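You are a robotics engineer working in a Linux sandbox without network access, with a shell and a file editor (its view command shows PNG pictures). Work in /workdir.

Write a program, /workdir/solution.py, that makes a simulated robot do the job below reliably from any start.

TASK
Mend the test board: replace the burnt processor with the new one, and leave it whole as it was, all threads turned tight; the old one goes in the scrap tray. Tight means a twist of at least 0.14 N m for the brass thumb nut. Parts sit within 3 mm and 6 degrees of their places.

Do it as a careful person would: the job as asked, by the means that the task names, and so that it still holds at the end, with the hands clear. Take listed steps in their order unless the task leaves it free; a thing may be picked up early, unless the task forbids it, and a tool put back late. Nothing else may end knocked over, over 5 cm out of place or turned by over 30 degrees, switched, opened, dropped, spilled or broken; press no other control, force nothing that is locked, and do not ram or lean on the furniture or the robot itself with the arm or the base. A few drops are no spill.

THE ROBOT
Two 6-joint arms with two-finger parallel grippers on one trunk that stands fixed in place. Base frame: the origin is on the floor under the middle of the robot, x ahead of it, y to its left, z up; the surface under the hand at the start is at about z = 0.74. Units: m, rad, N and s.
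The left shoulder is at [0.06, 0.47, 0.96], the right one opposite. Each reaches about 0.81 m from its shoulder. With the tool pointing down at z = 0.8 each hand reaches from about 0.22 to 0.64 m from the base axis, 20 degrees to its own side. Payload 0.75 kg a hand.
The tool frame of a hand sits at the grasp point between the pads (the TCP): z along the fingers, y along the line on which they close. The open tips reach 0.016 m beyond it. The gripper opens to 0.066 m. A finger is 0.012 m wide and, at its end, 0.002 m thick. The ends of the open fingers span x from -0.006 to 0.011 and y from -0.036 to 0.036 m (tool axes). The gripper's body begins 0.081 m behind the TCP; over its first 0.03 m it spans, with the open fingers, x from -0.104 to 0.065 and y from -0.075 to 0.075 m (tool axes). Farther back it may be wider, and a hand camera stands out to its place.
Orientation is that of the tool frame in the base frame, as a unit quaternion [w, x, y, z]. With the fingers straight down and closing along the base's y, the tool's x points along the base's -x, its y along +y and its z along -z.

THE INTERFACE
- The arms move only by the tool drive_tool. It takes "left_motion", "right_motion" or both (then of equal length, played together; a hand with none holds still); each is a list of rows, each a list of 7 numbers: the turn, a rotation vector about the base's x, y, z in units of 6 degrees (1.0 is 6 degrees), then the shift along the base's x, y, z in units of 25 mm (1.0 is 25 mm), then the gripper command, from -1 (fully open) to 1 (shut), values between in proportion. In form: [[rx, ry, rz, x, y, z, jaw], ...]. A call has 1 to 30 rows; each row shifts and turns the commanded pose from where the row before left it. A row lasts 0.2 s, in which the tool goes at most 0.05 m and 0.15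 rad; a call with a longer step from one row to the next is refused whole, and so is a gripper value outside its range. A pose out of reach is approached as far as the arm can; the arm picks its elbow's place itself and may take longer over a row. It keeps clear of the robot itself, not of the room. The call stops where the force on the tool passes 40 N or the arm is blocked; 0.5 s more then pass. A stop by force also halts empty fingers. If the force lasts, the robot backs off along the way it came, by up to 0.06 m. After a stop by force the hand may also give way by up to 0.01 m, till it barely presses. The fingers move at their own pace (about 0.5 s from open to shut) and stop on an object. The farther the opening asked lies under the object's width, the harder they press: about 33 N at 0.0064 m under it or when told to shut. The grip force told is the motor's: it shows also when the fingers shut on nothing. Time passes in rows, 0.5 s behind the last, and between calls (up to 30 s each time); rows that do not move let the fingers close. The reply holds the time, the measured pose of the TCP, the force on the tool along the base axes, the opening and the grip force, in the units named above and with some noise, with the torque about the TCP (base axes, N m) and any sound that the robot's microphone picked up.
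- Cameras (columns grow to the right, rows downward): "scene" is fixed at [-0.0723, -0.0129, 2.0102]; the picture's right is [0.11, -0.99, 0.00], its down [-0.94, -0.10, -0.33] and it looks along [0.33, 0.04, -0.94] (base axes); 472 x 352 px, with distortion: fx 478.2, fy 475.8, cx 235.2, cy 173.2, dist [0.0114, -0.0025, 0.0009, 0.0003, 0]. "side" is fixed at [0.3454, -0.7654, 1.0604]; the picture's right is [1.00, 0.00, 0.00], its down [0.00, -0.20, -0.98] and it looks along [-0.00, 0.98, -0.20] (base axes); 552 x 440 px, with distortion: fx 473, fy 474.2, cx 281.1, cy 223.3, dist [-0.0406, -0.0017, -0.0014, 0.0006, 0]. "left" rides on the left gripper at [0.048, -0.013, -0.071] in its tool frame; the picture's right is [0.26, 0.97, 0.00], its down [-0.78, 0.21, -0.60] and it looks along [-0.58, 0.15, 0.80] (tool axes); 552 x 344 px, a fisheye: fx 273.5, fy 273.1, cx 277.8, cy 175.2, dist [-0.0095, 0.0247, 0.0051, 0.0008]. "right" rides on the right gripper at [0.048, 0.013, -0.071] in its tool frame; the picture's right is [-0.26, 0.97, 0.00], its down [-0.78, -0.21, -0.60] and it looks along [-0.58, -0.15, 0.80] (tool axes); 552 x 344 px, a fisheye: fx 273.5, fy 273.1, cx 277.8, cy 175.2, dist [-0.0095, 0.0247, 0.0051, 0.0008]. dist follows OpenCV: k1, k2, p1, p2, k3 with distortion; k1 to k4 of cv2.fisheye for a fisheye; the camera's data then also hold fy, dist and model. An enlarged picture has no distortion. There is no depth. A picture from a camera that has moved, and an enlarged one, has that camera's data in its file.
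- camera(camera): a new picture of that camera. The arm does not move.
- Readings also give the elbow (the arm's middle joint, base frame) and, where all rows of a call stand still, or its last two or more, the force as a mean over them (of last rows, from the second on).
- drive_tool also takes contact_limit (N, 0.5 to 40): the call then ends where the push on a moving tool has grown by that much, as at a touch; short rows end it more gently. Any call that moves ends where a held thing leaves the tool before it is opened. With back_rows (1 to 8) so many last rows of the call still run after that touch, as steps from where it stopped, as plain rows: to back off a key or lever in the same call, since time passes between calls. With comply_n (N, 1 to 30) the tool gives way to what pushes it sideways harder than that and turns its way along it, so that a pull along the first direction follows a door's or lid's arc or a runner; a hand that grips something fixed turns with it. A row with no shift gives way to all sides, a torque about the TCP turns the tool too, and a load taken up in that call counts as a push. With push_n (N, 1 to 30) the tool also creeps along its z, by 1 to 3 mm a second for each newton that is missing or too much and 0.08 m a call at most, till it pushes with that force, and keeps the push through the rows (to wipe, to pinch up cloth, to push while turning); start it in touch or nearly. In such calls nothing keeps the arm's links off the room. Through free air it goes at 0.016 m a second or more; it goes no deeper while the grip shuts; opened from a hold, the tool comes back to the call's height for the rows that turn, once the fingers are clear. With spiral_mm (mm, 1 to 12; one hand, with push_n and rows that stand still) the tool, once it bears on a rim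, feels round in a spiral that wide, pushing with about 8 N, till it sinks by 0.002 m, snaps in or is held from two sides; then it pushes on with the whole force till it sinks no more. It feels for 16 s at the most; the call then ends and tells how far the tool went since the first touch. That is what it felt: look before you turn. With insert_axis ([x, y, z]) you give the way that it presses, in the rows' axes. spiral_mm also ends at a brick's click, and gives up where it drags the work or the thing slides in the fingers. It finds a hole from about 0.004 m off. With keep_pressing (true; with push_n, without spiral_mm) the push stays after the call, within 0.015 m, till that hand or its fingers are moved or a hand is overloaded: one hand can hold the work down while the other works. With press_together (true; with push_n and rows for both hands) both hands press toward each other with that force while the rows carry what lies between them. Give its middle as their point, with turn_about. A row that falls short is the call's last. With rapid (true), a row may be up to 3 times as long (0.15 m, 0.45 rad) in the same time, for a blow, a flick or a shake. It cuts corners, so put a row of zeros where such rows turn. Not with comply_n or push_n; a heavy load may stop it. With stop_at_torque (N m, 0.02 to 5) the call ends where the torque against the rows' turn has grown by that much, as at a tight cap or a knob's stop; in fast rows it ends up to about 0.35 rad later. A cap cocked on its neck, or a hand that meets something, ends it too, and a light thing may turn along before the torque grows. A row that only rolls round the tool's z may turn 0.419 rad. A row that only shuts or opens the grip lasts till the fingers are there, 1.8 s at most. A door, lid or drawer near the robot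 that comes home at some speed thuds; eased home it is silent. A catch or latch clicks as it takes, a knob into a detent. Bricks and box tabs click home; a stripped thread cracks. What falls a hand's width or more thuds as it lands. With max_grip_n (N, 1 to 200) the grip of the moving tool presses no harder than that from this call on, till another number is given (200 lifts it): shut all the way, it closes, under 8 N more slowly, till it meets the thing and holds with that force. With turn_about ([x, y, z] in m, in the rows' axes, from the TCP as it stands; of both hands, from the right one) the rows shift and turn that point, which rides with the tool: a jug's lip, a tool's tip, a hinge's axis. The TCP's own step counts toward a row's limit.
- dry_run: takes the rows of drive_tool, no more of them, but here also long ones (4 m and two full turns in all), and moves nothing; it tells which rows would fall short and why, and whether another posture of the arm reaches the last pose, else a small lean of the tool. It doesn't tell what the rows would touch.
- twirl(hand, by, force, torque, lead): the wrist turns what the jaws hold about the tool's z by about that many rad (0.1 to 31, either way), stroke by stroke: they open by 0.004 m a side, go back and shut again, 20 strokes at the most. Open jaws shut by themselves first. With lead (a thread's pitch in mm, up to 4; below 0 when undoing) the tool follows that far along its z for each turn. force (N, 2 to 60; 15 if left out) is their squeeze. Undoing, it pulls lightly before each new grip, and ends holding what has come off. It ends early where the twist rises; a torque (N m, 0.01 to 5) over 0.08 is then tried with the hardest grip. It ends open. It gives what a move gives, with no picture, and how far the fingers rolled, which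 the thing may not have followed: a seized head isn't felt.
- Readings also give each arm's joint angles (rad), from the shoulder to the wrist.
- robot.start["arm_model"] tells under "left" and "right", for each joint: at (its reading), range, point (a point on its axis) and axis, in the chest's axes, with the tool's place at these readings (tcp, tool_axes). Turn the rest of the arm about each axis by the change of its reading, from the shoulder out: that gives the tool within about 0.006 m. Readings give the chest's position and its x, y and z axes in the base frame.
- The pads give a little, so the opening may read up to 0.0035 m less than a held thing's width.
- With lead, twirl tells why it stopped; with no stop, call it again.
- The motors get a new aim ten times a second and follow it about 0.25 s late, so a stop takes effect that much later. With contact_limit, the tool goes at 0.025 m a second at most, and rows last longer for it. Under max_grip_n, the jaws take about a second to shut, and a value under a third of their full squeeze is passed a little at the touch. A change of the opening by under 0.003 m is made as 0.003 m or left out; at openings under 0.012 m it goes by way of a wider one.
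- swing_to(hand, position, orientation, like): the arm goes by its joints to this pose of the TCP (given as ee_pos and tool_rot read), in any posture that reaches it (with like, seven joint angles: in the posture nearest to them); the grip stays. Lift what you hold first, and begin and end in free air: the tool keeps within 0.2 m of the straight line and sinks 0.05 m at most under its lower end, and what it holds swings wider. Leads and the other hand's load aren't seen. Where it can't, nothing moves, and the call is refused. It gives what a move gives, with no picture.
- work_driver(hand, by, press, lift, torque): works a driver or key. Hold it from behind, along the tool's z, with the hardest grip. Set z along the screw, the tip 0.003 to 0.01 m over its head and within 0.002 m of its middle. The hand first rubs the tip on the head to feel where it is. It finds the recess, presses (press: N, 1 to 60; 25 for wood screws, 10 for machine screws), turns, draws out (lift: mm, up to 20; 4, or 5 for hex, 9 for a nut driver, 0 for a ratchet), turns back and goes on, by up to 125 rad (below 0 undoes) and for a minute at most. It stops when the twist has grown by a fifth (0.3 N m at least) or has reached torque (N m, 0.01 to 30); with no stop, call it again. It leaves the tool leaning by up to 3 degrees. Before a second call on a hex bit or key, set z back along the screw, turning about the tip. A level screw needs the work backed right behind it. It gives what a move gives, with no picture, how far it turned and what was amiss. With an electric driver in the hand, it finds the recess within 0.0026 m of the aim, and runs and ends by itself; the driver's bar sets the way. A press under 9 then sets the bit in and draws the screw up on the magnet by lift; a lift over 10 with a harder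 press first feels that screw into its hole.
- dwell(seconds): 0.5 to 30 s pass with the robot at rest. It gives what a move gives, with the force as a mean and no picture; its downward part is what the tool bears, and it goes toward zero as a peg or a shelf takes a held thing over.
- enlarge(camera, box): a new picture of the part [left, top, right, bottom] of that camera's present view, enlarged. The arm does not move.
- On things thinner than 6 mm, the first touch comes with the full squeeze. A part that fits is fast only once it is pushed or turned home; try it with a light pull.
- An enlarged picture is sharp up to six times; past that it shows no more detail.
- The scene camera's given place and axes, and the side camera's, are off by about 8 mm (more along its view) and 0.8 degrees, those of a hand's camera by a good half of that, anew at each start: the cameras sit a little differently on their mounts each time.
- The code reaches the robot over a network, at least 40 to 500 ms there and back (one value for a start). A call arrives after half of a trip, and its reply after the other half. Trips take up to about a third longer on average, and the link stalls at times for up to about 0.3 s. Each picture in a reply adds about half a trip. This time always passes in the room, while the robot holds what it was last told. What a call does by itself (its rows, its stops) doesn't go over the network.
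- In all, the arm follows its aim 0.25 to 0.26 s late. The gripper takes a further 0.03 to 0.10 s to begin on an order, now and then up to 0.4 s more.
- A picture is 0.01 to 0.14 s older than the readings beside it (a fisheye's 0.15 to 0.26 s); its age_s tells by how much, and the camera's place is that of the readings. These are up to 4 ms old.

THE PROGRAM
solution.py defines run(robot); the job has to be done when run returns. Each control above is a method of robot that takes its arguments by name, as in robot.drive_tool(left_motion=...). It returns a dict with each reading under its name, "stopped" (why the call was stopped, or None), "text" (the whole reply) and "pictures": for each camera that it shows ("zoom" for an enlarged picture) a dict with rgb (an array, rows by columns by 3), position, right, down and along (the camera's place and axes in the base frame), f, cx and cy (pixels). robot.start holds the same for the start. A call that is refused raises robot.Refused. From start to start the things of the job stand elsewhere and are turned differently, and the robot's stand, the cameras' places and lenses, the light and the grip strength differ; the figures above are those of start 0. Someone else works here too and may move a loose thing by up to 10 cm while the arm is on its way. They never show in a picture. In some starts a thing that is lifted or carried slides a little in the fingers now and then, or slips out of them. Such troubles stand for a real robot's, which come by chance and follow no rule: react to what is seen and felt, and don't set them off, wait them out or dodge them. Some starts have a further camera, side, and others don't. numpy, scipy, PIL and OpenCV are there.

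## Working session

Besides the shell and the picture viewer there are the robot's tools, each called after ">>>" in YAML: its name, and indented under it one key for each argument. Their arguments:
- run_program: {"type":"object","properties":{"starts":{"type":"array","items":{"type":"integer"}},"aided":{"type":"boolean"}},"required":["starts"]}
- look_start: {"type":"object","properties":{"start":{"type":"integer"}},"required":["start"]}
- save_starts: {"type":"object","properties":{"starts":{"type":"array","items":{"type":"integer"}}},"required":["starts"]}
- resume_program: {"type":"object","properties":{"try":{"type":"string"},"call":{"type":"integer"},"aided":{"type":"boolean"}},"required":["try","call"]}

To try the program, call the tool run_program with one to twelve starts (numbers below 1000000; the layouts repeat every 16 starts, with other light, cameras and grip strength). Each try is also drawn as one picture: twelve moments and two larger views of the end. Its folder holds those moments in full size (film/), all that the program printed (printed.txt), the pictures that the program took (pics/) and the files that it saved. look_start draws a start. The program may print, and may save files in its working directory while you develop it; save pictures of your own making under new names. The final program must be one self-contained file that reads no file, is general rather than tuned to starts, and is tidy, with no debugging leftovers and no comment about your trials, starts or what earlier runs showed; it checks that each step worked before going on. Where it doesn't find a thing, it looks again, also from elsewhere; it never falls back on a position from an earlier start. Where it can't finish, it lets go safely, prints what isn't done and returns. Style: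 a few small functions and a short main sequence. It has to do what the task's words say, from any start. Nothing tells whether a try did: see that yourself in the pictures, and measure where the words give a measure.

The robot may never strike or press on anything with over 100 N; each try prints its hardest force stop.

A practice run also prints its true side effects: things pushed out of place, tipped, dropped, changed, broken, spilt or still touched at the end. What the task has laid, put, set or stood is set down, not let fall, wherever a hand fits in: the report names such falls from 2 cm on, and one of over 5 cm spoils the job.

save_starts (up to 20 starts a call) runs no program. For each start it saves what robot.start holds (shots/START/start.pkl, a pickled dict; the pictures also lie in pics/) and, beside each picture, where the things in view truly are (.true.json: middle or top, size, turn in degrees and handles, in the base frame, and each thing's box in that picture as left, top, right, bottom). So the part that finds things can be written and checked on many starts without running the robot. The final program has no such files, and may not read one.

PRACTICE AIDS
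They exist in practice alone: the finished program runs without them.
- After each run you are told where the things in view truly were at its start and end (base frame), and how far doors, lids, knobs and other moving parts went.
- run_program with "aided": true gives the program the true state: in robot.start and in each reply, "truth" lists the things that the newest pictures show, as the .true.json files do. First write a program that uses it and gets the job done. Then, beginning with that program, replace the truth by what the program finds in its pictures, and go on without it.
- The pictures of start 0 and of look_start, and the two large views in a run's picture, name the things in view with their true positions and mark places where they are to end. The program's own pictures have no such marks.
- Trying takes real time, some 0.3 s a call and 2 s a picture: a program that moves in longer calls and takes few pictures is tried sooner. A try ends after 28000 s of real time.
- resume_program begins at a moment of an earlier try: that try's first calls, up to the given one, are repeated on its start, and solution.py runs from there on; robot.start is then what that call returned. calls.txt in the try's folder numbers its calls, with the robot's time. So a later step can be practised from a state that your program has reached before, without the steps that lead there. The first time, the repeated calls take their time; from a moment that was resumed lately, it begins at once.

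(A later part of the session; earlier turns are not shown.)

```bash
cd /workdir && cat src/c_arm.py src/d_parts.py
```

```text
# ---------------------------------------------------------------- the arms

JOINTS = [0, 1, 3, 4, 5, 6]
STRAIGHT_ELBOW = 0.196
STEADY_ELBOW = 0.65  # stretched farther than this, the arm follows its command badly


class Arm:
    """One arm: its joints' readings, their errors, and moves that allow for friction."""

    def __init__(self, robot, side, bench):
        self.robot, self.side, self.bench = robot, side, bench
        self.sign = 1 if side == "left" else -1
        model, chest = robot.start["arm_model"][side], np.array(robot.start["chest position"])
        self.mirror = np.array([self.sign, 1, 1, self.sign, 1, self.sign])
        self.zero = np.array(model["at"])[JOINTS] * self.mirror
        self.points = np.array(model["point"])[JOINTS] + chest
        self.axes = np.array([a / norm(a) for a in np.array(model["axis"])[JOINTS]]) * self.mirror[:, None]
        self.limits = np.array(model["range"])[JOINTS] + np.outer([5, 1, 5, 5, 5, 6], (0.01, -0.01))
        self.limits[2, 0] = STEADY_ELBOW
        self.home = frame_of_axes(model["tcp"] + chest, model["tool_axes"])
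        self.lens = View(robot.start["pictures"][side])
        self.mount = inv(self.home) @ self.lens.pose
        self.gain = 1.0
        self.error = np.zeros(15)
        self.doubt = np.diag(np.r_[np.array([1.2, 1.2, 1.5, 2.5, 2.5, 4]) * DEG, np.array([20, 20, 4]) * MM,
                                   np.array([1.5, 1, 0.01]) * MM, np.array([0.5, 0.5, 0.01]) * DEG] ** 2)
        self.aim = None
        self.bias = np.zeros((2, 6))
        self.opening = OPEN
        self.read(robot.start)
        self.last_seen = self.joints
        self.ready = False

    def read(self, reply):
        self.reply = reply
        self.width = reply[self.side + "_grip_width"]
        turn = Rotation.from_quat(np.roll(reply[self.side + "_tool_rot"], -1)).as_rotvec()
        self.joints = self.descend_on(frame(reply[self.side + "_ee_pos"], turn),
                                      np.array(reply[self.side + "_joint angles"])[JOINTS] * self.mirror)[0]

    def chain(self, joints):
        """The tool's pose in the base frame, and how it turns and shifts with each joint."""
        pose, axes, points = np.eye(4), [], []
        for axis, point, angle in zip(self.axes, self.points, joints - self.zero):
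            axes.append(pose[:3, :3] @ axis)
            points.append(carry(pose, point))
            link = frame(turn=axis * angle)
            link[:3, 3] = point - link[:3, :3] @ point
            pose = pose @ link
        pose = pose @ self.home
        return pose, np.c_[axes, np.cross(axes, pose[:3, 3] - points)].T

    def pose(self, joints=None, error=None):
        """Where the tool truly is, in the board's frame."""
        joints = self.joints if joints is None else joints
        error = self.error if error is None else error
        flange = self.bench.base @ self.chain(joints + error[:6])[0]
        return nudged(flange, error[6:9]) @ frame(error[9:12], error[12:])

    def descend_on(self, goal, joints):
        """Joint angles that bring the chain to a pose in the base frame, and the miss that is left."""
        for _ in range(25):
            pose, jacobian = self.chain(joints)
            miss = gap(goal, pose)
            if norm(miss) < 2e-6:
                break
            step = np.linalg.solve(jacobian.T @ jacobian + 1e-5 * np.eye(6), jacobian.T @ miss)
            joints = joints + step / max(1, abs(step[:5]).max() / 0.4)
            joints[2] = max(joints[2], STRAIGHT_ELBOW + 0.05)
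        return joints, norm(miss)

    def exact(self, goal):
        """The readings at which the tool truly has this pose, or None if it is out of reach."""
        goal = inv(self.bench.base) @ nudged(goal @ inv(frame(self.error[9:12], self.error[12:])), -self.error[6:9])
        offset = goal[:2, 3] - self.points[0, :2]
        joints, miss = self.descend_on(goal, np.array([-np.arctan2(offset[1], offset[0]), 0.5, 1.4, 0, 1.3, 0]))
        joints -= self.error[:6]
        joints[5] = np.clip(wrapped(joints[5]), *self.limits[5])
        inside = (joints >= self.limits[:, 0]).all() and (joints <= self.limits[:, 1]).all()
        return joints if inside and miss < 1e-4 else None

    def distance(self, places):
        return norm((places - carry(self.bench.base, self.points[0]))[..., :2], axis=-1)

    def outward(self, pose):
        away = pose[:3, 3] - carry(self.bench.base, self.points[0])
        return away * (1, 1, 0) / norm(away[:2])

    def leaning(self, goal, lean, depth=TIP):
        """The goal, leaning outward about the point that lies so deep beyond the TCP."""
        pivot = frame((0, 0, depth))
        return nudged(goal @ pivot, turn=np.cross(self.outward(goal), (0, 0, lean))) @ inv(pivot)

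    def lean_for(self, goal, depth=TIP):
        """The least lean with which the goal is within reach."""
        def reaches(lean):
            return self.exact(self.leaning(goal, lean, depth)) is not None

        least, most = 0.0, next(filter(reaches, np.radians([0, 1, 4, 10, 20, 30, 40])), np.inf)
        while 0.05 * DEG < most - least < np.inf:
            lean = (least + most) / 2
            least, most = (least, lean) if reaches(lean) else (lean, most)
        return most

    def reaching(self, goal, depth=TIP):
        lean = self.lean_for(goal, depth)
        if lean == np.inf:
            raise Trouble(f"the {self.side} arm does not reach its goal")
        return self.leaning(goal, lean, depth)

    def clearance(self, pose, width):
        """How far the gripper stays from the arm's column and the platform on which it stands."""
        points = carry(pose, gripper(width))
        x, _, z = carry(inv(self.bench.base), points).T
        return np.minimum(np.maximum(x - PLATFORM_FRONT, z - PLATFORM_TOP), self.distance(points) - COLUMN).min()

    def at_ease(self, pose, width):
        """Whether a pose is clear of the platform and the board, and the wrist is neither straight nor at its stop."""
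        joints, points = self.exact(pose), carry(pose, gripper(width))
        return (joints is not None and joints[2] < 2.7 and joints[4] > 0.4 and abs(joints[5]) < STROKE
                and self.clearance(pose, width) > 0.012 and (points[abs(points[:, :2]).max(1) < 0.09, 2] > 0.815).all())

    def solve(self, goal):
        return self.exact(self.reaching(goal))

    def lead(self, joints, way=0):
        """The command at which the joints come to rest at these angles, when they arrive going this way."""
        reach = norm(self.chain(joints)[0][:2, 3] - self.points[0, :2])
        back, forth = self.bias + 1e-3 * np.array([[-2.2, -72 * reach, -13, -2.2, -3.8, -3],
                                                   [2.2, -8 * reach, 0, 2.2, 3.8, 3]])
        return joints + (back + forth) / 2 + way * (forth - back) / 2

    def swing(self, aim):
        """Go by the joints; unlike the rows, this names the command outright."""
        pose = self.chain(aim)[0]
        self.read(self.robot.swing_to(hand=self.side, position=pose[:3, 3].tolist(),
                                      orientation=np.roll(Rotation.from_matrix(pose[:3, :3]).as_quat(), 1).tolist(),
                                      like=np.insert(aim * self.mirror, 2, 0).tolist()))
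        self.aim = self.joints if self.reply["stopped"] else aim

    def settle(self):
        """Aim anew at where the arm is."""
        self.swing(self.lead(self.joints))

    def drive(self, aims):
        """Send joint commands as rows."""
        jaw = float(np.clip(1 - 2 * self.opening / OPEN, -1, 1))
        poses = [self.chain(aim)[0] for aim in (self.aim, *aims)]
        steps = [gap(after, before) / np.repeat([6 * DEG, 0.025], 3) for before, after in zip(poses, poses[1:])]
        rows = []
        for step, before, after in zip(steps, (self.aim, *aims), aims):
            count = int(max(norm(step[:3]) / (1.4 if (after - before)[:5].any() else 3.8), norm(step[3:]) / 1.9)) + 1
            rows += [[*(step / count).tolist(), jaw]] * count
        for first in range(0, len(rows), 30):
            self.read(self.robot.drive_tool(**{self.side + "_motion": rows[first:first + 30]}))
            stopped = self.reply["stopped"]
            if stopped:
                self.aim = self.joints
                self.settle()
                raise Trouble(stopped)
        self.aim = aims[-1]

    def play(self, path):
        """Drive through joint waypoints, each joint aimed past its point by what its friction holds back."""
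        at, way, aims = self.joints, np.zeros(6), []
        for joints in path:
            moving = abs(joints - at) > 0.0006
            way, at = np.where(moving, np.sign(joints - at), way), np.where(moving, joints, at)
            aims.append(self.lead(joints, way))
        self.drive(aims)

    def move(self, goal, stride=0.02):
        """Go to a pose along a straight line."""
        start, end = self.pose(), self.solve(goal)
        shift = goal[:3, 3] - start[:3, 3]
        count = int(max(norm(shift) / stride, abs(end - self.joints).max() / min(5 * stride, 0.1)) + 1)
        path = []
        for share in np.arange(1, count) / count:
            between = self.pose(self.joints + share * (end - self.joints))
            between[:3, 3] = start[:3, 3] + share * shift
            path.append(self.solve(between))
        self.play(path + [end])

    def travel(self, goal, stride=0.03):
        """A long move; its rows let the command drift, so it is named anew at the end."""
        self.move(goal, stride)
        self.settle()

    def grip(self, opening):
        self.opening = opening
        self.drive([self.aim])

    def roll(self, angle, step=0.35):
        """Turn the last joint alone to this angle."""
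        count = int(abs(angle - self.aim[5]) / step) + 1
        self.drive(np.linspace(self.aim, np.r_[self.aim[:5], angle], count + 1)[1:])

    def relax(self, share=0.3):
        """Bring the command of the three big joints back within their friction, so that they neither press nor creep."""
        low, high = (self.lead(self.joints, way * np.array([1, share, 0.8, 0, 0, 0])) for way in (-1, 1))
        aim = np.r_[np.clip(self.aim, low, high)[:3], self.aim[3:]]
        if abs(aim - self.aim).max() > 0.003:
            self.drive([aim])

    def trim(self, goal, across=0.6 * MM, up=2 * MM):
        """Take up what friction has left of a move, by the elbow and the wrist alone unless that tilts the tool."""
        end = self.solve(goal)
        goal = self.pose(end)
        self.relax()
        for _ in range(12):
            miss = gap(goal, self.pose())
            step = self.steering(miss, abs(miss[5]) > up)
            if norm(gap(goal, self.pose(self.joints + step))[:3]) > 1.3 * DEG:
                change = end - self.joints
                self.play([end])
                self.bias += 0.4 * np.clip(end - self.joints, -0.008, 0.008) * [change < -0.002, change > 0.002]
                self.relax()
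            elif norm(miss[3:5]) < across and abs(miss[5]) <= up:
                return
            else:
                self.drive([self.aim + 0.8 * step])
            if abs(self.aim - self.joints)[3:5].max() > 0.045:
                raise Trouble(f"the {self.side} hand is held back")

    def steering(self, miss, with_height=False):
        """The turns of the wrist's joints that take up a miss sideways, and of the elbow for the height."""
        first, last = (2, 6) if with_height else (3, 5)
        jacobian = self.chain(self.joints)[1][2:last, first:]
        return np.r_[np.zeros(first), np.linalg.solve(jacobian, (miss * (0, 0, 0.5, 1, 1, 1))[2:last])]

    def sink(self, goal, press=3 * MM):
        """Go straight down toward a pose in short steps, until it is reached or the hand bears on something."""
        plan, steer, lags = self.joints, np.zeros(6), [0.0, 0.0]
        while self.pose()[2, 3] > goal[2, 3] + MM:
            lag, height = lags[-1] - np.median(lags), self.pose()[2, 3]
            if lag > 3 * press or lag > press and self.reply[self.side + "_force"][2] > 5:
                return
            step = np.linalg.solve(self.chain(plan)[1], (0, 0, 0, 0, 0, -2 * MM))
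            plan = plan + step
            self.drive([self.lead(plan, np.sign(np.round(step / 0.0006))) + steer])
            lags.append(self.pose()[2, 3] - self.pose(plan)[2, 3])
            if self.pose()[2, 3] < height - MM:
                steer += 0.7 * self.steering(gap(goal, self.pose()))
            else:
                steer[3:] -= step[3:]

    def snap(self, box=None):
        """A picture from the hand, whole or enlarged, placed by the arm's present error."""
        if box is None:
            view = View(self.robot.camera(camera=self.side)["pictures"][self.side], self.gain)
        else:
            view = View(self.robot.enlarge(camera=self.side, box=box)["pictures"]["zoom"], self.gain)
        view.pose = self.pose() @ self.mount
        return view

    def box_round(self, points):
        self.lens.pose = self.pose() @ self.mount
        return self.lens.box_round(points)

    def locate(self):
        """Correct the arm's error by the board's print; tells whether the print was seen."""
        self.read(self.robot.dwell(seconds=0.5))
        box = self.box_round(carry(upright(0, 0, PCB), cuboid(0.19, 0.19, 0, 0)))
        view = self.snap(box if max(box[2] - box[0], box[3] - box[1]) < 260 else None)
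        travel = np.minimum(abs(self.joints - self.last_seen), 1.0)
        drift = 0.001 + 0.006 * travel[:5].max() + 0.005 * travel
        self.doubt += np.diag(np.r_[drift, [0.2 * MM] * 3, np.zeros(6)] ** 2)
        self.last_seen = self.joints
        weight, start = np.linalg.cholesky(inv(self.doubt)).T, self.error
        pixel = view.focus[0] / self.lens.focus[0]
        for reach in (90 if self.doubt[6, 6] > 2e-4 else 30, 8, 3):
            pairs = match_print(view, self.bench.known, reach)
            if pairs is None:
                self.error = start
                return False
            fit = least_squares(lambda error: np.r_[
                softened((view.project(pairs[0], self.pose(error=error) @ self.mount) - pairs[1]).ravel() / pixel, 0.5) / 0.6,
                weight @ (error - start)], self.error, x_scale=0.01)
            self.error = fit.x
            view.pose = self.pose() @ self.mount
        self.doubt = inv(fit.jac.T @ fit.jac)
        return True

    def find_fingers(self):
        """Learn how the camera sits on the hand from the fingertips' outline at two openings."""
        shots = []
        for opening in (0.02, 0.055):
            self.grip(opening)
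            view = self.snap([150, 40, 400, 240])
            shots += [(view, finger(self.width, side)) for side in (-1, 1)]
        scores = [-blurred(view.rgb.max(-1), 1.0) for view, _ in shots]

        def shapes(x):
            return [view.project(corners, frame(x[:3], x[3:]) @ self.mount) for view, corners in shots]

        x, match = fit_outlines(scores, shapes, np.r_[[5 * MM] * 3, [0.15 * DEG] * 3], (45, 30, 20, 12, 6, 3, 2))
        if match > 0.45:
            self.mount = frame(x[:3], x[3:]) @ self.mount
        return match > 0.45

    def resting_place(self):
        return self.bench.base @ downward(0.3, 0.52 * self.sign, 1.02)

    def calibrate(self):
        """Tie the camera to the fingers, and the joints' readings to the board."""
        shoulder = carry(self.bench.base, self.points[0])[:2]
        facing = np.arctan2(-shoulder[1], -shoulder[0])

        def look_from(distance, height, turn):
            x, y = shoulder * max(distance / norm(shoulder), 1 - 0.56 / norm(shoulder))
            self.travel(downward(x, y, height, facing + turn))
            return True

        if not any(look_from(distance, 0.88, 0) and self.find_fingers() for distance in (0.22, 0.17, 0.27)):
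            raise Trouble(f"the {self.side} camera does not see its fingers")
        self.opening = OPEN
        if not any([look_from(0.035, 0.91, turn) and self.locate() for turn in (0, -1.5, 1.5)]):
            raise Trouble(f"the {self.side} camera does not see the board")
        self.gain = self.gain * self.snap().balance()
        self.ready = True


# ---------------------------------------------------------------- the parts

BAR_TOP = 0.778
STUD_TOP = 0.784
STUDS = [upright(0, 0.06, BAR_TOP), upright(0, -0.06, BAR_TOP)]
SOCKET = upright(0, 0, 0.759)
SEAT = upright(0, 0, 0.763)
SLOT = frame((0, 0, 6 * MM))
TRAY_FLOOR = 0.744


def on_board(pose):
    return abs(pose[:2, 3]).max() < 0.11


def on_stud(pose):
    return min(apart(pose, stud) for stud in STUDS) < 5 * MM


def log_colours(rgb):
    return 100 * np.moveaxis(np.log(np.maximum(rgb, 0) + 10), -1, 0)


def greenness(rgb):
    red, green, blue = log_colours(rgb)
    return np.maximum(green - np.maximum(red, blue), 0)


def yellowness(rgb):
    red, green, blue = log_colours(rgb)
    return np.maximum(np.minimum(red, green) - blue, 0)


def dimmed(rgb):
    """The picture with white glare turned yellow, as the brass under it is."""
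    return np.minimum(rgb, np.float32([255, 255, 150]))


def lightness(rgb):
    return log_colours(rgb).mean(0)


class Part:
    """A loose thing. Its frame lies in the middle of its underside; pose is where it was last seen."""
    carrying, sink, leeway, least_match, signs = 0.792, 0.0, 3.5 * MM, 0.5, [1]
    sway, tilts = 8, [(0, 0, 0), (0.4, 0, 0), (-0.4, 0, 0), (0, 0.4, 0), (0, -0.4, 0)]

    def __init__(self, name, pose):
        self.name, self.pose = name, pose
        self.misses = np.zeros(4)

    def ground(self):
        """The place on which it rests."""
        corners = carry(self.pose, self.body)
        return upright(*(corners.min(0) + corners.max(0))[:2] / 2, max(corners[:, 2].min(), TABLE))

    def laid(self, place):
        return place

    def handicaps(self):
        return self.misses

    def patches(self, view, places, tint, level, size):
        """The poses of the patches of a colour that have about this size."""
        mask = blurred(tint(view.flatten(places + (0, 0, self.middle))), 1.0) > level
        return [raised(pose, -self.middle) for pose, length, width, fill in blobs(mask, places + (0, 0, self.middle), 5)
                if abs(length - size[0]) < size[2] and abs(width - size[1]) < size[2] and fill > 0.6]

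    def fit(self, view, pose, spread, axes, hidden):
        """The pose at which the part's edges fit the picture, within a spread along some axes, and how well they do."""
        def moved(x):
            return axes @ frame(x[:3], x[3:]) @ inv(axes) @ pose

        view = view.scaled(norm(pose[:3, 3] - view.pose[:3, 3]) / view.focus[0] / self.grain)
        score = blurred(self.tint(view.rgb), 1.0)
        score[cv2.dilate(view.silhouette(hidden), np.ones((7, 7))) > 0] = np.nan
        x, match = fit_outlines([sign * score for sign, _ in zip(cycle(self.signs), self.faces)],
                                lambda x: [view.project(carry(moved(x), face)) for face in self.faces],
                                np.multiply(spread, [MM] * 3 + [DEG] * 3), self.reaches)
        return moved(x), match


class Nut(Part):
    """A fallen nut is tipped about its y axis: by a quarter turn it lies, by half a turn it stands on its head."""
    head, boss = cylinder(10.75 * MM, 8 * MM, 21 * MM), cylinder(5.5 * MM, 0, 8 * MM)
    centre = frame((0, 0, 14.5 * MM))
    body = np.r_[head, boss]
    middle, top, radius = 14 * MM, 21 * MM, 11 * MM
    grain, reaches = 0.25 * MM, (12, 7, 4, 2)
    outline = np.array([[0.0, 0.0]])
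    width, opening, carrying, least_match = 20.5 * MM, 34 * MM, 0.804, 0.38
    sway, tilts = 2, [(0, 0, 0)]

    def tint(self, rgb):
        return np.minimum(yellowness(rgb), 50) if self.lies() else rgb[..., :2].min(-1) - rgb[..., 2]

    def lies(self):
        return self.tipping() == np.pi / 2

    def tipping(self):
        return round(tilt_of(self.pose) / (np.pi / 2)) * np.pi / 2

    @property
    def faces(self):
        return [self.head, self.boss if self.lies() else self.head[24:] if self.tipping() else self.head[:24]]

    @property
    def sink(self):
        return 5 * MM if self.tipping() else 0.0

    @property
    def grips(self):
        return [self.grip(self.tipping(), yaw) for yaw in np.radians([0, 180, 90, 270])]

    def handicaps(self):
        """A lying nut is taken by its ends only where there is no room beside it."""
        return self.misses + np.multiply(self.lies(), (0, 0, 1.2, 1.2))

    def grip(self, tipping, yaw=0.0):
        """The grip across the head in which the tool points down when the nut is tipped by this angle."""
        offset = (-3 * MM, 0, -11.5 * MM) if tipping else (0, 0, -9 * MM)
        return self.centre @ frame(turn=(0, -tipping, 0)) @ downward(0, 0, 0, yaw) @ frame(offset)

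    def tipped(self, place, tipping):
        """Its pose when it rests with its head over this place."""
        pose = place @ frame(turn=(0, tipping, 0)) @ inv(self.centre)
        return raised(pose, place[2, 3] - carry(pose, self.body)[:, 2].min())

    def laid(self, place):
        return self.tipped(place, self.tipping())

    def attitude(self, view, spot):
        """An upright nut shows its plain top; a fallen one is told by its silhouette."""
        face = lightness(view.flatten(grid(raised(spot, self.top), 6 * MM, MM / 4)))
        if on_stud(spot) or np.percentile(np.hypot(*np.gradient(blurred(face, 1))), 95) < 5.3:
            return spot
        near = view.silhouette([carry(spot, cylinder(17 * MM, 0, self.top))])
        mask = near & (blurred(yellowness(view.rgb), 1.5) > 20)
        middle = np.argwhere(mask).mean(0)

        def likeness(pose):
            drawn = view.silhouette([carry(pose, self.head), carry(pose, self.boss)])
            drawn = np.roll(drawn, np.rint(middle - np.argwhere(drawn).mean(0)).astype(int), (0, 1))
            return (mask & drawn).sum() / (mask | drawn).sum()

        lying = [self.tipped(spot @ upright(0, 0, 0, yaw) @ frame((2.5 * MM, 0, 0)), np.pi / 2)
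                 for yaw in np.arange(36) * 10 * DEG]
        return max([self.tipped(spot, np.pi), *lying], key=likeness)

    def sight(self, view, places):
        return [self.attitude(view, upright(*patch[:3, 3], yaw_of(self.pose)))
                for tint in (yellowness, lambda rgb: yellowness(dimmed(rgb)))
                for patch in self.patches(view, places, tint, 35, (0.025, 0.022, 0.008))
                if (yellowness(view.flatten(grid(raised(patch, self.middle), 13 * MM, MM))) > 35).mean() > 0.12]


class Tray(Part):
    body = cuboid(0.110, 0.085, 0, 22 * MM)
    faces = [body]
    middle, top, radius = 14 * MM, 22 * MM, 70 * MM
    grain, reaches = 0.8 * MM, (12, 7, 4, 2)
    tint = staticmethod(yellowness)

    def sight(self, view, places):
        return self.patches(view, places, yellowness, 45, (0.113, 0.088, 0.014))


class Chip(Part):
    """At yaw 0 its gold corner lies toward -x, +y, as it does in the socket."""
    rim = np.array([[x, y, z] for z in (0, 1.6)
                    for x, y in ((1, 1), (-0.5, 1), (-1, 0.5), (-1, -1), (1, -1))]) * (18.85, 18.85, 1) * MM
    lid = np.concatenate([cylinder(3.6 * MM, 1.6 * MM, 4.1 * MM)[::2] + corner for corner in cuboid(0.022, 0.022, 0, 0)[:4]])
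    faces, signs = [rim, lid], [1, -1]
    body = cuboid(38 * MM, 38 * MM, 0, 4.4 * MM)
    middle, top, radius = 1.6 * MM, 4.4 * MM, 27 * MM
    grain, reaches = 0.18 * MM, (18, 10, 5, 2)
    grips = [downward(0, 0, TIP + 1.6 * MM, quarter * np.pi / 2) @ frame((-3 * MM, 0, 0)) for quarter in range(4)]
    outline = body[:4, :2] * 0.7
    width, opening, sink, leeway = 28 * MM, 32.5 * MM, 5 * MM, 2 * MM
    tint = staticmethod(greenness)

    def __init__(self, name, pose, burnt):
        super().__init__(name, pose)
        self.burnt = burnt

    def scorched(self, view, pose):
        """A burnt lid is darker than the green rim round it, a new one brighter."""
        rim = view.flatten(grid(raised(pose, self.middle), 18 * MM, MM / 2))
        lid = view.flatten(grid(raised(pose, self.top), 12 * MM, MM))
        return np.percentile(lid[..., 1], 20) < 0.9 * np.median(rim[greenness(rim) > 14][:, 1])

    def sight(self, view, places):
        found = []
        for pose in self.patches(view, places, greenness, 14, (0.038, 0.035, 0.011)):
            if self.scorched(view, pose) == self.burnt:
                turns = [pose @ upright(0, 0, 0, quarter * np.pi / 2) for quarter in range(4)]
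                found.append(max(turns, key=lambda turned: np.percentile(yellowness(
                    view.flatten(grid(turned @ upright(-0.015, 0.015, MM), 4 * MM, MM / 2))), 90)))
        return found


class Block(Part):
    """At yaw 0 its fins and the slot for the bar run along y."""
    faces = [cuboid(1.3 * MM, 58 * MM, 34 * MM, 34 * MM)[:4] + (side * (7.7 + 3.44 * fin) * MM, 0, 0)
             for side in (-1, 1) for fin in range(7)]
    body = cuboid(58 * MM, 58 * MM, 0, 34 * MM)
    middle, top, radius = 34 * MM, 34 * MM, 41 * MM
    grain, reaches = 0.22 * MM, (5, 3, 2)
    grips = [downward(0, 0, 32 * MM, yaw) @ frame((-2.5 * MM, 0, 0)) for yaw in (-np.pi / 2, np.pi / 2)]
    outline = np.r_[body[:4, :2], [[0, 0.06], [0, -0.06], [0, 0]]]
    width, opening = 57.4 * MM, OPEN
    tint = staticmethod(lightness)

    def sight(self, view, places):
        """Match the stripes of the fins' tops, at every yaw."""
        step = norm(places[1, 0] - places[0, 0])
        light = lightness(view.flatten(places + (0, 0, self.top)))
        ridges = np.clip(blurred(light, 0.3 * MM / step) - blurred(light, 1.4 * MM / step), -15, 15)
        best = (0.3, None)
        for yaw in yaw_of(self.pose) + np.arange(-90, 90, 1.5) * DEG:
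            x, y, _ = np.moveaxis(abs(carry(upright(0, 0, 0, -yaw), grid(np.eye(4), 42 * MM, step))), -1, 0) / MM
            stripes = (np.cos((x - 7.7) * 2 * np.pi / 3.44) * (x > 5) * (x < 31) * (y < 29)).astype(np.float32)
            _, top, _, (col, row) = cv2.minMaxLoc(cv2.matchTemplate(ridges, stripes, cv2.TM_CCOEFF_NORMED))
            if top > best[0]:
                best = (top, upright(*places[row + len(x) // 2, col + len(x) // 2], yaw))
        return [] if best[1] is None else [best[1]]


class Bar(Part):
    body = cuboid(13 * MM, 136 * MM, 0, 9 * MM)
    faces = [body]
    middle, top, radius = 5 * MM, 9 * MM, 69 * MM
    grain, reaches, least_match = 0.35 * MM, (12, 7, 4, 2), 0.25

    def tint(self, rgb):
        return -log_colours(rgb).max(0)


def free_room(view, places):
    """For each place, how far it lies inside the bare mat round the board."""
    step = norm(places[1, 0] - places[0, 0])
    flat = view.flatten(places)
    colours = np.array([blurred(colour, 1.0) for colour in log_colours(flat)])
    steep = np.hypot(*np.gradient(colours, axis=(1, 2))).max(0) > 3.5
    _, labels = cv2.connectedComponents((~steep & flat.any(-1)).astype(np.uint8), connectivity=4)
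    beside = labels[abs(abs(places[..., :2]).max(-1) - 0.115) < 0.008]
    mat = cv2.morphologyEx((labels == np.bincount(beside[beside > 0]).argmax()).astype(np.uint8),
                           cv2.MORPH_CLOSE, np.ones((3, 3)))
    return cv2.distanceTransform(np.pad(mat, 1), cv2.DIST_L2, 5)[1:-1, 1:-1] * step
```

```bash
cd /workdir && cat src/e_hand.py src/f_job.py
```

```text
# ---------------------------------------------------------------- handling

HOVER = 0.86
PITCH = 1 * MM
SNUG, TIGHT = 0.2, 0.3  # motor torques; the joint's friction takes up to a third of them
ROLL_STIFFNESS = 7.0


class Hand(Arm):
    """An arm that takes parts and sets them down; hold is the held part's pose in the tool frame."""
    part = hold = None

    def view_of(self, part, pose, margin):
        return self.snap(self.box_round(carry(pose, cylinder(part.radius + margin, 0, part.top))))

    def fingers(self, pose, length=0.02):
        return [carry(pose, finger(self.width, side, length)) for side in (-1, 1)]

    def examine(self, part, pose, shift=(2, 2, 2), turn=(1, 1, 3)):
        """The part's pose, measured where it should be within so many mm and degrees."""
        return self.best_fit(part, [pose], (*shift, *turn), pose)

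    def best_fit(self, part, guesses, spread, axes):
        view, best = self.view_of(part, guesses[0], 6 * MM), (None, 0)
        for guess in guesses:
            if best[1] < 0.8:
                fit = part.fit(view, guess, spread, axes, self.fingers(self.pose(), 0.06))
                best = fit if fit[1] > best[1] + 0.03 else best
        if best[1] < part.least_match:
            raise Trouble(f"the {part.name} is not as it should be")
        return best[0]

    def spot(self, part, goal):
        """Measure a part near its last place from over the goal, or else from either side of it."""
        self.opening = part.opening
        for side in (0, 1, -1):
            self.hover(nudged(goal, (0.02 * abs(side), 0.03 * side, 0)))
            seen = part.sight(self.view_of(part, part.pose, 0.025), grid(part.ground(), part.radius + 0.03, 0.4 * MM))
            if seen:
                part.pose = min(seen, key=lambda pose: apart(pose, part.pose))
                ray = (self.pose() @ self.mount - part.pose)[:3, 3]
                guesses = [nudged(part.pose, ray / ray[2] * up * MM) @ frame(turn=tilt)
                           for up in (0, 14, -14, 28, 42) for tilt in part.tilts]
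                part.pose = level(self.best_fit(part, guesses, (5, 5, 9, part.sway, part.sway, 4), part.pose))
                return
        raise Trouble(f"the {part.name} is not at its last place")

    def rise(self):
        if self.pose()[2, 3] < HOVER - 0.01:
            self.move(at_height(self.pose(), HOVER), 0.015)

    def hover(self, goal, height=HOVER):
        self.rise()
        self.travel(at_height(goal, height))
        self.locate()

    def rolled(self, goal, angle):
        """The goal within reach, with the last joint at this angle."""
        return self.pose(np.r_[self.exact(self.reaching(goal, 9 * MM))[:5], angle])

    def surround(self, part, grasp):
        """Bring the open fingers round a part; grasp() gives the tool's pose for the part's latest one."""
        if abs(self.solve(grasp())[5] - self.joints[5]) > 0.5:
            self.hover(grasp())
        above = carry(part.pose, part.body)[:, 2].max() - np.min(self.fingers(grasp()), (0, 1))[2] + 7 * MM
        self.travel(at_height(grasp(), max(grasp()[2, 3] + above + 0.015, 0.825)))
        self.move(raised(grasp(), above), 0.008)
        self.locate()
        part.pose = level(self.examine(part, part.pose))
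        self.trim(raised(grasp(), above))
        self.lower(grasp(), part.sink, part)

    def lower(self, goal, beyond, part):
        self.sink(raised(goal, -beyond))
        if self.pose()[2, 3] > goal[2, 3] + part.leeway:
            raise Trouble(f"something is in the way at the {part.name}")

    def close_on(self, part):
        self.relax(1.0)
        self.grip(0.0)
        if abs(self.width - part.width) > 2.5 * MM:
            raise Trouble(f"the fingers missed the {part.name}")

    def strain(self, grasp):
        """How badly a pose of the tool suits: rolled far, out of reach, one finger low, or near the platform or the bench."""
        lean = self.lean_for(grasp)
        if lean == np.inf:
            return 1000
        grasp = self.leaning(grasp, lean)
        body = carry(grasp, gripper(OPEN)[gripper(OPEN)[:, 2] < -0.05])
        return (self.exact(grasp)[5] ** 2 + lean / DEG / 2 + 25 * abs(grasp[2, 1])
                + max(10 - self.clearance(grasp, OPEN) / MM, 0) + max(0.8 - body[:, 2].min(), 0) / MM / 2)

    def pick(self, part, target, grips=None):
        """Take a part, in the grip that suits the arm best here and at the target and has failed least."""
        def choose():
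            options = grips or part.grips
            choice = np.argmin([self.strain(part.pose @ grip) + self.strain(target @ grip) + 12 * handicap
                                for grip, handicap in zip(options, part.handicaps())])
            return choice, options[choice]

        self.spot(part, downward(*(part.pose @ choose()[1])[:3, 3], yaw_of(part.pose @ choose()[1])))
        choice, grip = choose()
        part.misses[choice] += 1
        self.surround(part, lambda: self.reaching(part.pose @ grip))
        self.close_on(part)
        part.misses[:] = 0
        self.part, self.hold = part, inv(self.pose()) @ part.pose
        across = carry(self.hold, part.body)[:, 1]
        self.hold[1, 3] -= (across.min() + across.max()) / 2

    def resting(self, pose, height):
        """The tool's pose that holds the part over this pose, with the lowest of part and fingers at this height."""
        goal = self.reaching(at_height(pose, height) @ inv(self.hold), self.hold[2, 3])
        return raised(goal, height - self.lowest(goal))

    def lowest(self, pose):
        return np.concatenate([carry(pose @ self.hold, self.part.body), *self.fingers(pose)])[:, 2].min()

    def holds(self):
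        if self.part and abs(self.width - self.part.width) > 3.5 * MM:
            self.part = None
        return self.part is not None

    def check_hold(self):
        """Make sure that the part is still held, and measure how it lies in the fingers."""
        part = self.part
        part.pose = self.pose() @ self.hold
        if not self.holds():
            raise Trouble(f"the {part.name} slipped from the fingers")
        slides = [nudged(part.pose, self.pose()[:3, 0] * sideways * MM - (0, 0, down * MM))
                  for down in (0, 3, 6, 9, 12) for sideways in (0, -4, 4)]
        part.pose = self.best_fit(part, slides, (3, 1, 3, 1, 4, 1), self.pose() @ frame((0, 0, 0.012)))
        self.hold = inv(self.pose()) @ part.pose

    def lift(self, height):
        self.move(raised(self.pose(), height - self.lowest(self.pose())), 0.006)

    def carry_to(self, target, height=None):
        height = height or self.part.carrying
        self.lift(height)
        self.check_hold()
        self.travel(self.resting(target, height), 0.015)
        self.locate()
        self.check_hold()

    def line_up(self, target, height):
        """Hold the part exactly over the target, at this height."""
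        self.move(self.resting(target, height), 0.006)
        self.locate()
        self.check_hold()
        self.trim(self.resting(target, height))

    def set_down(self, target, height):
        self.lower(self.resting(target, height), 6 * MM, self.part)
        self.part.pose = level(self.pose() @ self.hold)
        self.let_go()

    def park(self, target, height=TABLE, carrying=None):
        self.carry_to(target, carrying)
        self.move(self.resting(target, height + 8 * MM), 0.008)
        self.check_hold()
        self.set_down(target, height)

    def let_go(self):
        self.relax()
        self.grip(min(self.opening or self.width + 0.014, OPEN))
        self.part = None
        self.move(raised(self.pose(), 0.02), 0.005)

    def comes_off(self, nut):
        """Pull lightly; tells whether the gripped nut comes along."""
        before, aim = self.pose(), self.aim
        self.move(raised(before, 4.5 * MM))
        if self.pose()[2, 3] > before[2, 3] + 2.2 * MM:
            self.part, self.hold = nut, inv(before) @ nut.pose
        else:
            self.drive([aim])
        return self.part is not None

    def reach_for(self, nut, stud, angle):
        """Bring the open fingers round a nut on its stud, with the last joint at this angle."""
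        def grasp():
            return self.rolled(at_height(stud, nut.pose[2, 3]) @ nut.grip(0), angle)

        self.spot(nut, grasp())
        self.surround(nut, grasp)
        nut.pose = at_height(stud, nut.pose[2, 3])

    def regrip(self, nut, angle):
        """Let go of a nut on its stud, roll back to this angle, measure its height and take it again."""
        self.relax()
        self.grip(31 * MM)
        self.roll(angle)
        self.swing(self.aim)
        self.locate()
        nut.pose = raised(nut.pose, 0.4 * (self.examine(nut, nut.pose, (0.2, 0.2, 4), (0.5, 0.5, 1)) - nut.pose)[2, 3])
        self.trim(self.rolled(nut.pose @ nut.grip(0), angle), 0.8 * MM, 2.5 * MM)
        self.close_on(nut)

    def turn(self, nut, angle):
        nut.pose = raised(nut.pose, PITCH * (angle - self.joints[5]) / 2 / np.pi)
        self.roll(angle, 0.17)

    def unscrew(self, nut):
        for _ in range(14):
            self.regrip(nut, -STROKE)
            self.turn(nut, STROKE)
            if self.comes_off(nut):
                return
        raise Trouble(f"the {nut.name} does not come off")

    def start_thread(self, stud):
        """Press the held nut on its stud and turn until it has caught."""
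        nut = self.part
        self.roll(STROKE)
        self.swing(self.aim)
        place = upright(*stud[:3, 3], yaw_of(self.pose() @ self.hold))
        self.line_up(place, STUD_TOP + 10 * MM)
        self.lower(self.resting(place, STUD_TOP), 6 * MM, nut)
        self.part, nut.pose = None, at_height(stud, STUD_TOP - PITCH)
        self.roll(-STROKE, 0.2)
        if self.comes_off(nut):
            raise Trouble(f"the {nut.name} does not catch its thread")

    def twist(self):
        """The clockwise torque on a nut, from the reading and from how far the last joint trails."""
        return (self.reply[self.side + "_torque"][2] + ROLL_STIFFNESS * (self.joints[5] - self.aim[5])) / 2

    def screw_down(self, nut, floor=0.0):
        """Turn a nut down to this height, or until it is tight or the fingers keep slipping round it."""
        snug = 0
        for _ in range(16):
            self.regrip(nut, STROKE)
            for angle in np.linspace(STROKE, -STROKE, 19 if nut.pose[2, 3] < BAR_TOP + 2 * MM else 5)[1:]:
                self.turn(nut, angle)
                snug = snug + 1 if self.twist() > SNUG else 0
                if nut.pose[2, 3] < floor or snug >= (3 if self.twist() > TIGHT else 10):
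                    return self.let_go()
                if snug and snug % 2 == 0:
                    break
        raise Trouble(f"the {nut.name} does not get tight")


def level(pose):
    """The pose without its tilt, if that is too small to be real."""
    return upright(*pose[:3, 3], yaw_of(pose)) if tilt_of(pose) < 4 * DEG else pose


# ---------------------------------------------------------------- the job

TILES = [upright(x, y, TABLE) for y in (-0.2, 0, 0.2, -0.4) for x in (-0.13, 0.03)]
MAT = grid(upright(-0.04, 0, TABLE), 0.36, 1.5 * MM)
ATTEMPTS = 10


class Job:
    def __init__(self, robot):
        self.robot = robot
        self.bench = Bench(robot)
        self.hands = [Hand(robot, side, self.bench) for side in ("left", "right")]
        self.nuts = [Nut(name, stud.copy()) for name, stud in zip(("left nut", "right nut"), STUDS)]
        self.block = Block("finned block", SEAT)
        self.bar = Bar("clamp bar", SEAT @ SLOT)
        self.burnt = Chip("burnt processor", SOCKET, burnt=True)
        self.fresh = Chip("new processor", TILES[0], burnt=False)
        self.tray = Tray("scrap tray", TILES[1])
        self.block_place = self.spare = None

    def take_stock(self):
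        for hand in self.hands:
            hand.swing(hand.lead(hand.solve(hand.resting_place())))
        self.bench.map_board()
        self.find(self.fresh)
        self.find(self.tray)
        offset = self.use(self.nearest_hand(STUDS[0])).error[6:9].copy()
        self.bench.base = nudged(self.bench.base, offset)
        for hand in self.hands:
            hand.error[6:9] -= offset * hand.ready
        self.block_place = self.set_aside(self.block, [self.nearest_hand(SEAT)], (0, 0.2))

    def clear_view(self, but=None):
        for hand in self.hands:
            if hand is not but and apart(hand.pose(), hand.resting_place()) > 0.03:
                hand.rise()
                hand.travel(hand.resting_place())

    def nearest_hand(self, pose):
        """In a near tie it is the hand of that side of the board, which leans clear of the block."""
        return min(self.hands, key=lambda hand: hand.distance(pose[:3, 3]) - 0.1 * hand.sign * pose[1, 3])

    def other(self, hand):
        return self.hands[hand is self.hands[0]]

    def use(self, hand):
        self.clear_view(but=hand)
        if not hand.ready:
            hand.calibrate()
        return hand

    def views(self, part):
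        """Pictures of the part's last place, then of the whole bench: from the fixed camera, then from the hands."""
        tiles = [part.ground(), at_height(part.ground(), TABLE), *TILES]
        self.clear_view()
        for tile in tiles:
            yield tile, self.bench.zoom(carry(tile, cuboid(0.28, 0.28, 0, 0)))
        for tile in tiles[1:]:
            hand = self.use(self.nearest_hand(tile))
            hand.hover(downward(*tile[:2, 3], 0, np.pi) @ frame((-0.04, 0, 0)), 0.95)
            yield tile, hand.snap(hand.box_round(carry(tile, cylinder(0.16, 0, 0))))

    def find(self, part):
        others = [nut.pose for nut in self.nuts if isinstance(part, Nut) and nut is not part]
        for count, (tile, view) in enumerate(self.views(part)):
            seen = [pose for pose in part.sight(view, grid(tile, 0.14, 0.5 * MM))
                    if pose[0, 3] < 0.15 and all(apart(pose, other) > 0.018 for other in others)]
            pose = min(seen, key=lambda pose: apart(pose, part.pose), default=None)
            if seen and (count or apart(pose, part.pose) < 6 * MM):
                part.pose = pose
                return
        raise Trouble(f"the {part.name} is nowhere to be seen")

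    def survey(self):
        """How much bare mat there is round each place."""
        self.clear_view()
        room = free_room(self.bench.zoom(MAT[::480, ::480].reshape(-1, 3)), MAT)
        return np.where(MAT[..., 0] < 0.1, room, 0)

    def best_place(self, room, outline, hands, near, front=0.07):
        """The place where all points of an outline lie on bare mat, within reach of these hands, and its worth."""
        margin = np.min([np.roll(room, -np.rint(point / (1.5 * MM)).astype(int), (0, 1)) for point in outline], 0)
        beyond = np.max([abs(hand.distance(MAT) - 0.425) for hand in hands], 0) - 0.145
        worth = np.minimum(margin, 0.03) - 0.04 * norm(MAT[..., :2] - near, axis=-1) - 0.5 * np.maximum(beyond, 0)
        worth[(margin < 0.008) | (beyond > 0.05) | (MAT[..., 0] > 0.02)] = -np.inf
        worth[carry(inv(self.bench.base), MAT)[..., 0] < PLATFORM_FRONT + front] = -np.inf
        return upright(*MAT.reshape(-1, 3)[worth.argmax()]), worth.max()

    def set_aside(self, part, hands, near):
        """Choose where a part goes to wait, or when something goes wrong; nuts leave room for the block."""
        room = self.survey()
        if isinstance(part, Nut):
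            room = np.minimum(room, norm((MAT - self.block_place[:3, 3]) * (1, 0.6, 0), axis=-1) - 0.045)
        self.spare, worth = self.best_place(room, part.outline, hands, near)
        if worth == -np.inf:
            raise Trouble(f"there is no room for the {part.name}")
        return self.spare

    def turning_place(self, nut, hand):
        """A place and a yaw at which the hand can lean both ways over a nut without leaving the mat."""
        room = self.survey()
        mat = cv2.convexHull(MAT[room > 0][:, :2].astype(np.float32))
        for spot in sorted(MAT[::14, ::14][room[::14, ::14] > 0.025], key=lambda spot: norm(spot - nut.pose[:3, 3])):
            for yaw in np.arange(0, 360, 15) * DEG:
                place = upright(*spot, yaw)
                ends = carry(place, [[0.15, 0, 0], [-0.11, 0, 0]])[:, :2].tolist()
                if all(cv2.pointPolygonTest(mat, end, False) > 0 for end in ends) and all(
                        hand.at_ease(nut.tipped(place, tipping) @ nut.grip(53 * DEG), nut.opening)
                        for tipping in np.radians([90, 6, 70, 45, 25])):
                    return place
        raise Trouble(f"there is no room to turn the {nut.name} over")

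    def hand_over(self, part, taker):
        """Have the other hand lay a part on the mat where this one reaches it."""
        giver = self.other(taker)
        place = self.set_aside(part, self.hands, part.pose[:2, 3])
        self.use(giver).pick(part, place)
        giver.park(part.laid(place))
        self.find(part)

    def fetch(self, part, hand, target):
        self.find(part)
        own, others = (arm.lean_for(part.pose @ part.grips[0]) for arm in (hand, self.other(hand)))
        if own > others + 2 * DEG or part.misses.sum() % 4 == 3 and others < 15 * DEG:
            self.hand_over(part, hand)
        self.spare = part.ground()
        if on_board(part.pose) or isinstance(part, Chip):
            self.set_aside(part, [hand], part.pose[:2, 3])
        self.use(hand).pick(part, target)

    def take_off_nut(self, nut, stud):
        self.find(nut)
        hand = self.nearest_hand(nut.pose)
        place = self.set_aside(nut, [hand], (-0.12, 2 * stud[1, 3]))
        if apart(nut.pose, stud) < 5 * MM:
            self.use(hand).reach_for(nut, stud, -STROKE)
            hand.unscrew(nut)
        elif on_board(nut.pose):
            self.use(hand).pick(nut, place)
        if hand.part:
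            hand.park(nut.laid(place))

    def take_off_block(self):
        self.find(self.block)
        if on_board(self.block.pose):
            hand = self.nearest_hand(SEAT)
            place = self.set_aside(self.block, [hand], self.block_place[:2, 3])
            self.use(hand).pick(self.block, place)
            hand.park(place)

    def scrap_chip(self):
        self.find(self.tray)
        self.find(self.burnt)
        if apart(self.burnt.pose, self.tray.pose) < 0.035:
            return
        hand = self.nearest_hand(self.burnt.pose)
        if hand.distance(self.tray.pose[:3, 3]) > 0.68:
            hand = self.nearest_hand(self.tray.pose)

        def place():
            middle = upright(*self.tray.pose[:2, 3], TRAY_FLOOR, wrapped(yaw_of(self.tray.pose), np.pi / 2))
            return nudged(middle, -0.012 * hand.outward(middle))

        self.fetch(self.burnt, hand, place())
        hand.carry_to(place())
        self.tray.pose = hand.examine(self.tray, self.tray.pose, (6, 6, 3), (1, 1, 3))
        hand.park(place(), TRAY_FLOOR)
        self.find(self.tray)
        self.find(self.burnt)
        if apart(self.burnt.pose, self.tray.pose) > 0.035:
            raise Trouble("the burnt processor is not in the tray")

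    def fit_chip(self):
        hand = self.nearest_hand(SOCKET)
        self.fetch(self.fresh, hand, SOCKET)
        hand.carry_to(SOCKET)
        hand.line_up(SOCKET, SOCKET[2, 3] + 11 * MM)
        hand.set_down(SOCKET, SOCKET[2, 3])
        hand.locate()
        self.fresh.pose = hand.examine(self.fresh, SOCKET, (2, 2, 2), (4, 4, 3))
        check_place(self.fresh, SOCKET, 1.3 * MM, 2.2 * DEG)

    def fit_block(self):
        """Thread the bar on its studs first, then shift the block along it into its guides."""
        hand = self.nearest_hand(SEAT)
        self.fetch(self.block, hand, SEAT)
        hand.lift(self.block.carrying)
        hand.check_hold()
        slid = (inv(self.block.pose) @ hand.examine(self.bar, self.block.pose @ SLOT, (0.5, 8, 0.5), (0.3, 0.3, 0.5)))[1, 3]
        threading = SEAT @ upright(0, -slid, 0)
        hand.carry_to(threading)
        hand.line_up(threading, SEAT[2, 3] + 24 * MM)
        hand.lower(hand.resting(threading, SEAT[2, 3] + 11 * MM), 0, self.block)
        if abs(slid) > 1.5 * MM:
            hand.line_up(SEAT, SEAT[2, 3] + 11 * MM)
        hand.set_down(SEAT, SEAT[2, 3])
        hand.locate()
        self.block.pose = hand.examine(self.block, SEAT)
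        self.bar.pose = hand.examine(self.bar, SEAT @ SLOT, (0.5, 3, 6), (2, 0.3, 0.5))
        check_place(self.block, SEAT, 2 * MM, 2.5 * DEG)
        check_place(self.bar, SEAT @ SLOT, 3 * MM, 3 * DEG)

    def stand_up(self, nut):
        """Put a fallen nut back on its foot: taken leaning one way and set down leaning the other, it turns a quarter."""
        hand = self.nearest_hand(nut.pose)
        place = self.spare = self.turning_place(nut, hand)
        self.use(hand).pick(nut, nut.laid(place))
        hand.park(nut.laid(place))
        for tipping in np.arange(nut.tipping(), 0.1, -np.pi / 2):
            turned = nut.tipped(place, tipping - 84 * DEG)
            hand.pick(nut, turned, [nut.grip(tipping - 37 * DEG)])
            hand.park(turned, carrying=TABLE + 0.03)

    def fit_nut(self, nut, stud):
        """Run a nut down to just over the bar: tightened alone, it would tip the bar and the block."""
        hand = self.nearest_hand(stud)
        fallen = nut.tipping()
        self.find(nut)
        if fallen or nut.tipping():
            self.stand_up(nut)
        if apart(nut.pose, stud) < 5 * MM:
            self.use(hand).reach_for(nut, stud, STROKE)
            hand.close_on(nut)
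            hand.comes_off(nut)
        else:
            self.fetch(nut, hand, stud)
            if nut.tipping():
                raise Trouble(f"the {nut.name} has fallen over")
        if hand.part:
            hand.carry_to(stud)
            hand.start_thread(stud)
        hand.screw_down(nut, BAR_TOP + 0.5 * MM)
        self.check_nut(hand, nut, stud)

    def tighten_nut(self, nut, stud):
        hand = self.use(self.nearest_hand(stud))
        hand.reach_for(nut, stud, STROKE)
        hand.screw_down(nut)
        self.check_nut(hand, nut, stud)

    def check_nut(self, hand, nut, stud):
        hand.locate()
        nut.pose = hand.examine(nut, stud, (0.5, 0.5, 4))
        check_place(nut, stud, 2.8 * MM, 5 * DEG)

    def recover(self):
        """Set down what is held, open the fingers and get clear."""
        for hand in self.hands:
            if hand.holds():
                hand.lift(hand.part.carrying)
                here = hand.pose() @ hand.hold
                hand.travel(nudged(hand.pose(), np.r_[(self.spare - here)[:2, 3], 0]), 0.015)
                hand.sink(raised(hand.pose(), TABLE - 0.015 - hand.lowest(hand.pose())))
                hand.part.pose = level(hand.pose() @ hand.hold)
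            if hand.pose()[2, 3] < HOVER - 0.01:
                hand.let_go()
                hand.settle()

    def persist(self, step):
        """Try a step again and again, each time from a safe state; tells whether it worked."""
        for attempt in range(ATTEMPTS):
            try:
                if attempt:
                    self.recover()
                step()
                return True
            except Exception as trouble:
                print("Trouble:", trouble)
        return False

    def steps(self):
        return [self.take_stock,
                lambda: self.take_off_nut(self.nuts[0], STUDS[0]),
                lambda: self.take_off_nut(self.nuts[1], STUDS[1]),
                self.take_off_block, self.scrap_chip, self.fit_chip, self.fit_block,
                lambda: self.fit_nut(self.nuts[0], STUDS[0]),
                lambda: self.fit_nut(self.nuts[1], STUDS[1]),
                lambda: self.tighten_nut(self.nuts[1], STUDS[1]),
                lambda: self.tighten_nut(self.nuts[0], STUDS[0]),
                lambda: self.tighten_nut(self.nuts[1], STUDS[1]), self.clear_view]


def check_place(part, goal, shift, tilt):
    if norm(gap(goal, part.pose)[3:]) > shift or tilt_of(part.pose) > tilt:
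        raise Trouble(f"the {part.name} does not sit in its place")


def run(robot):
    job = Job(robot)
    for step in job.steps():
        job.persist(step)
```

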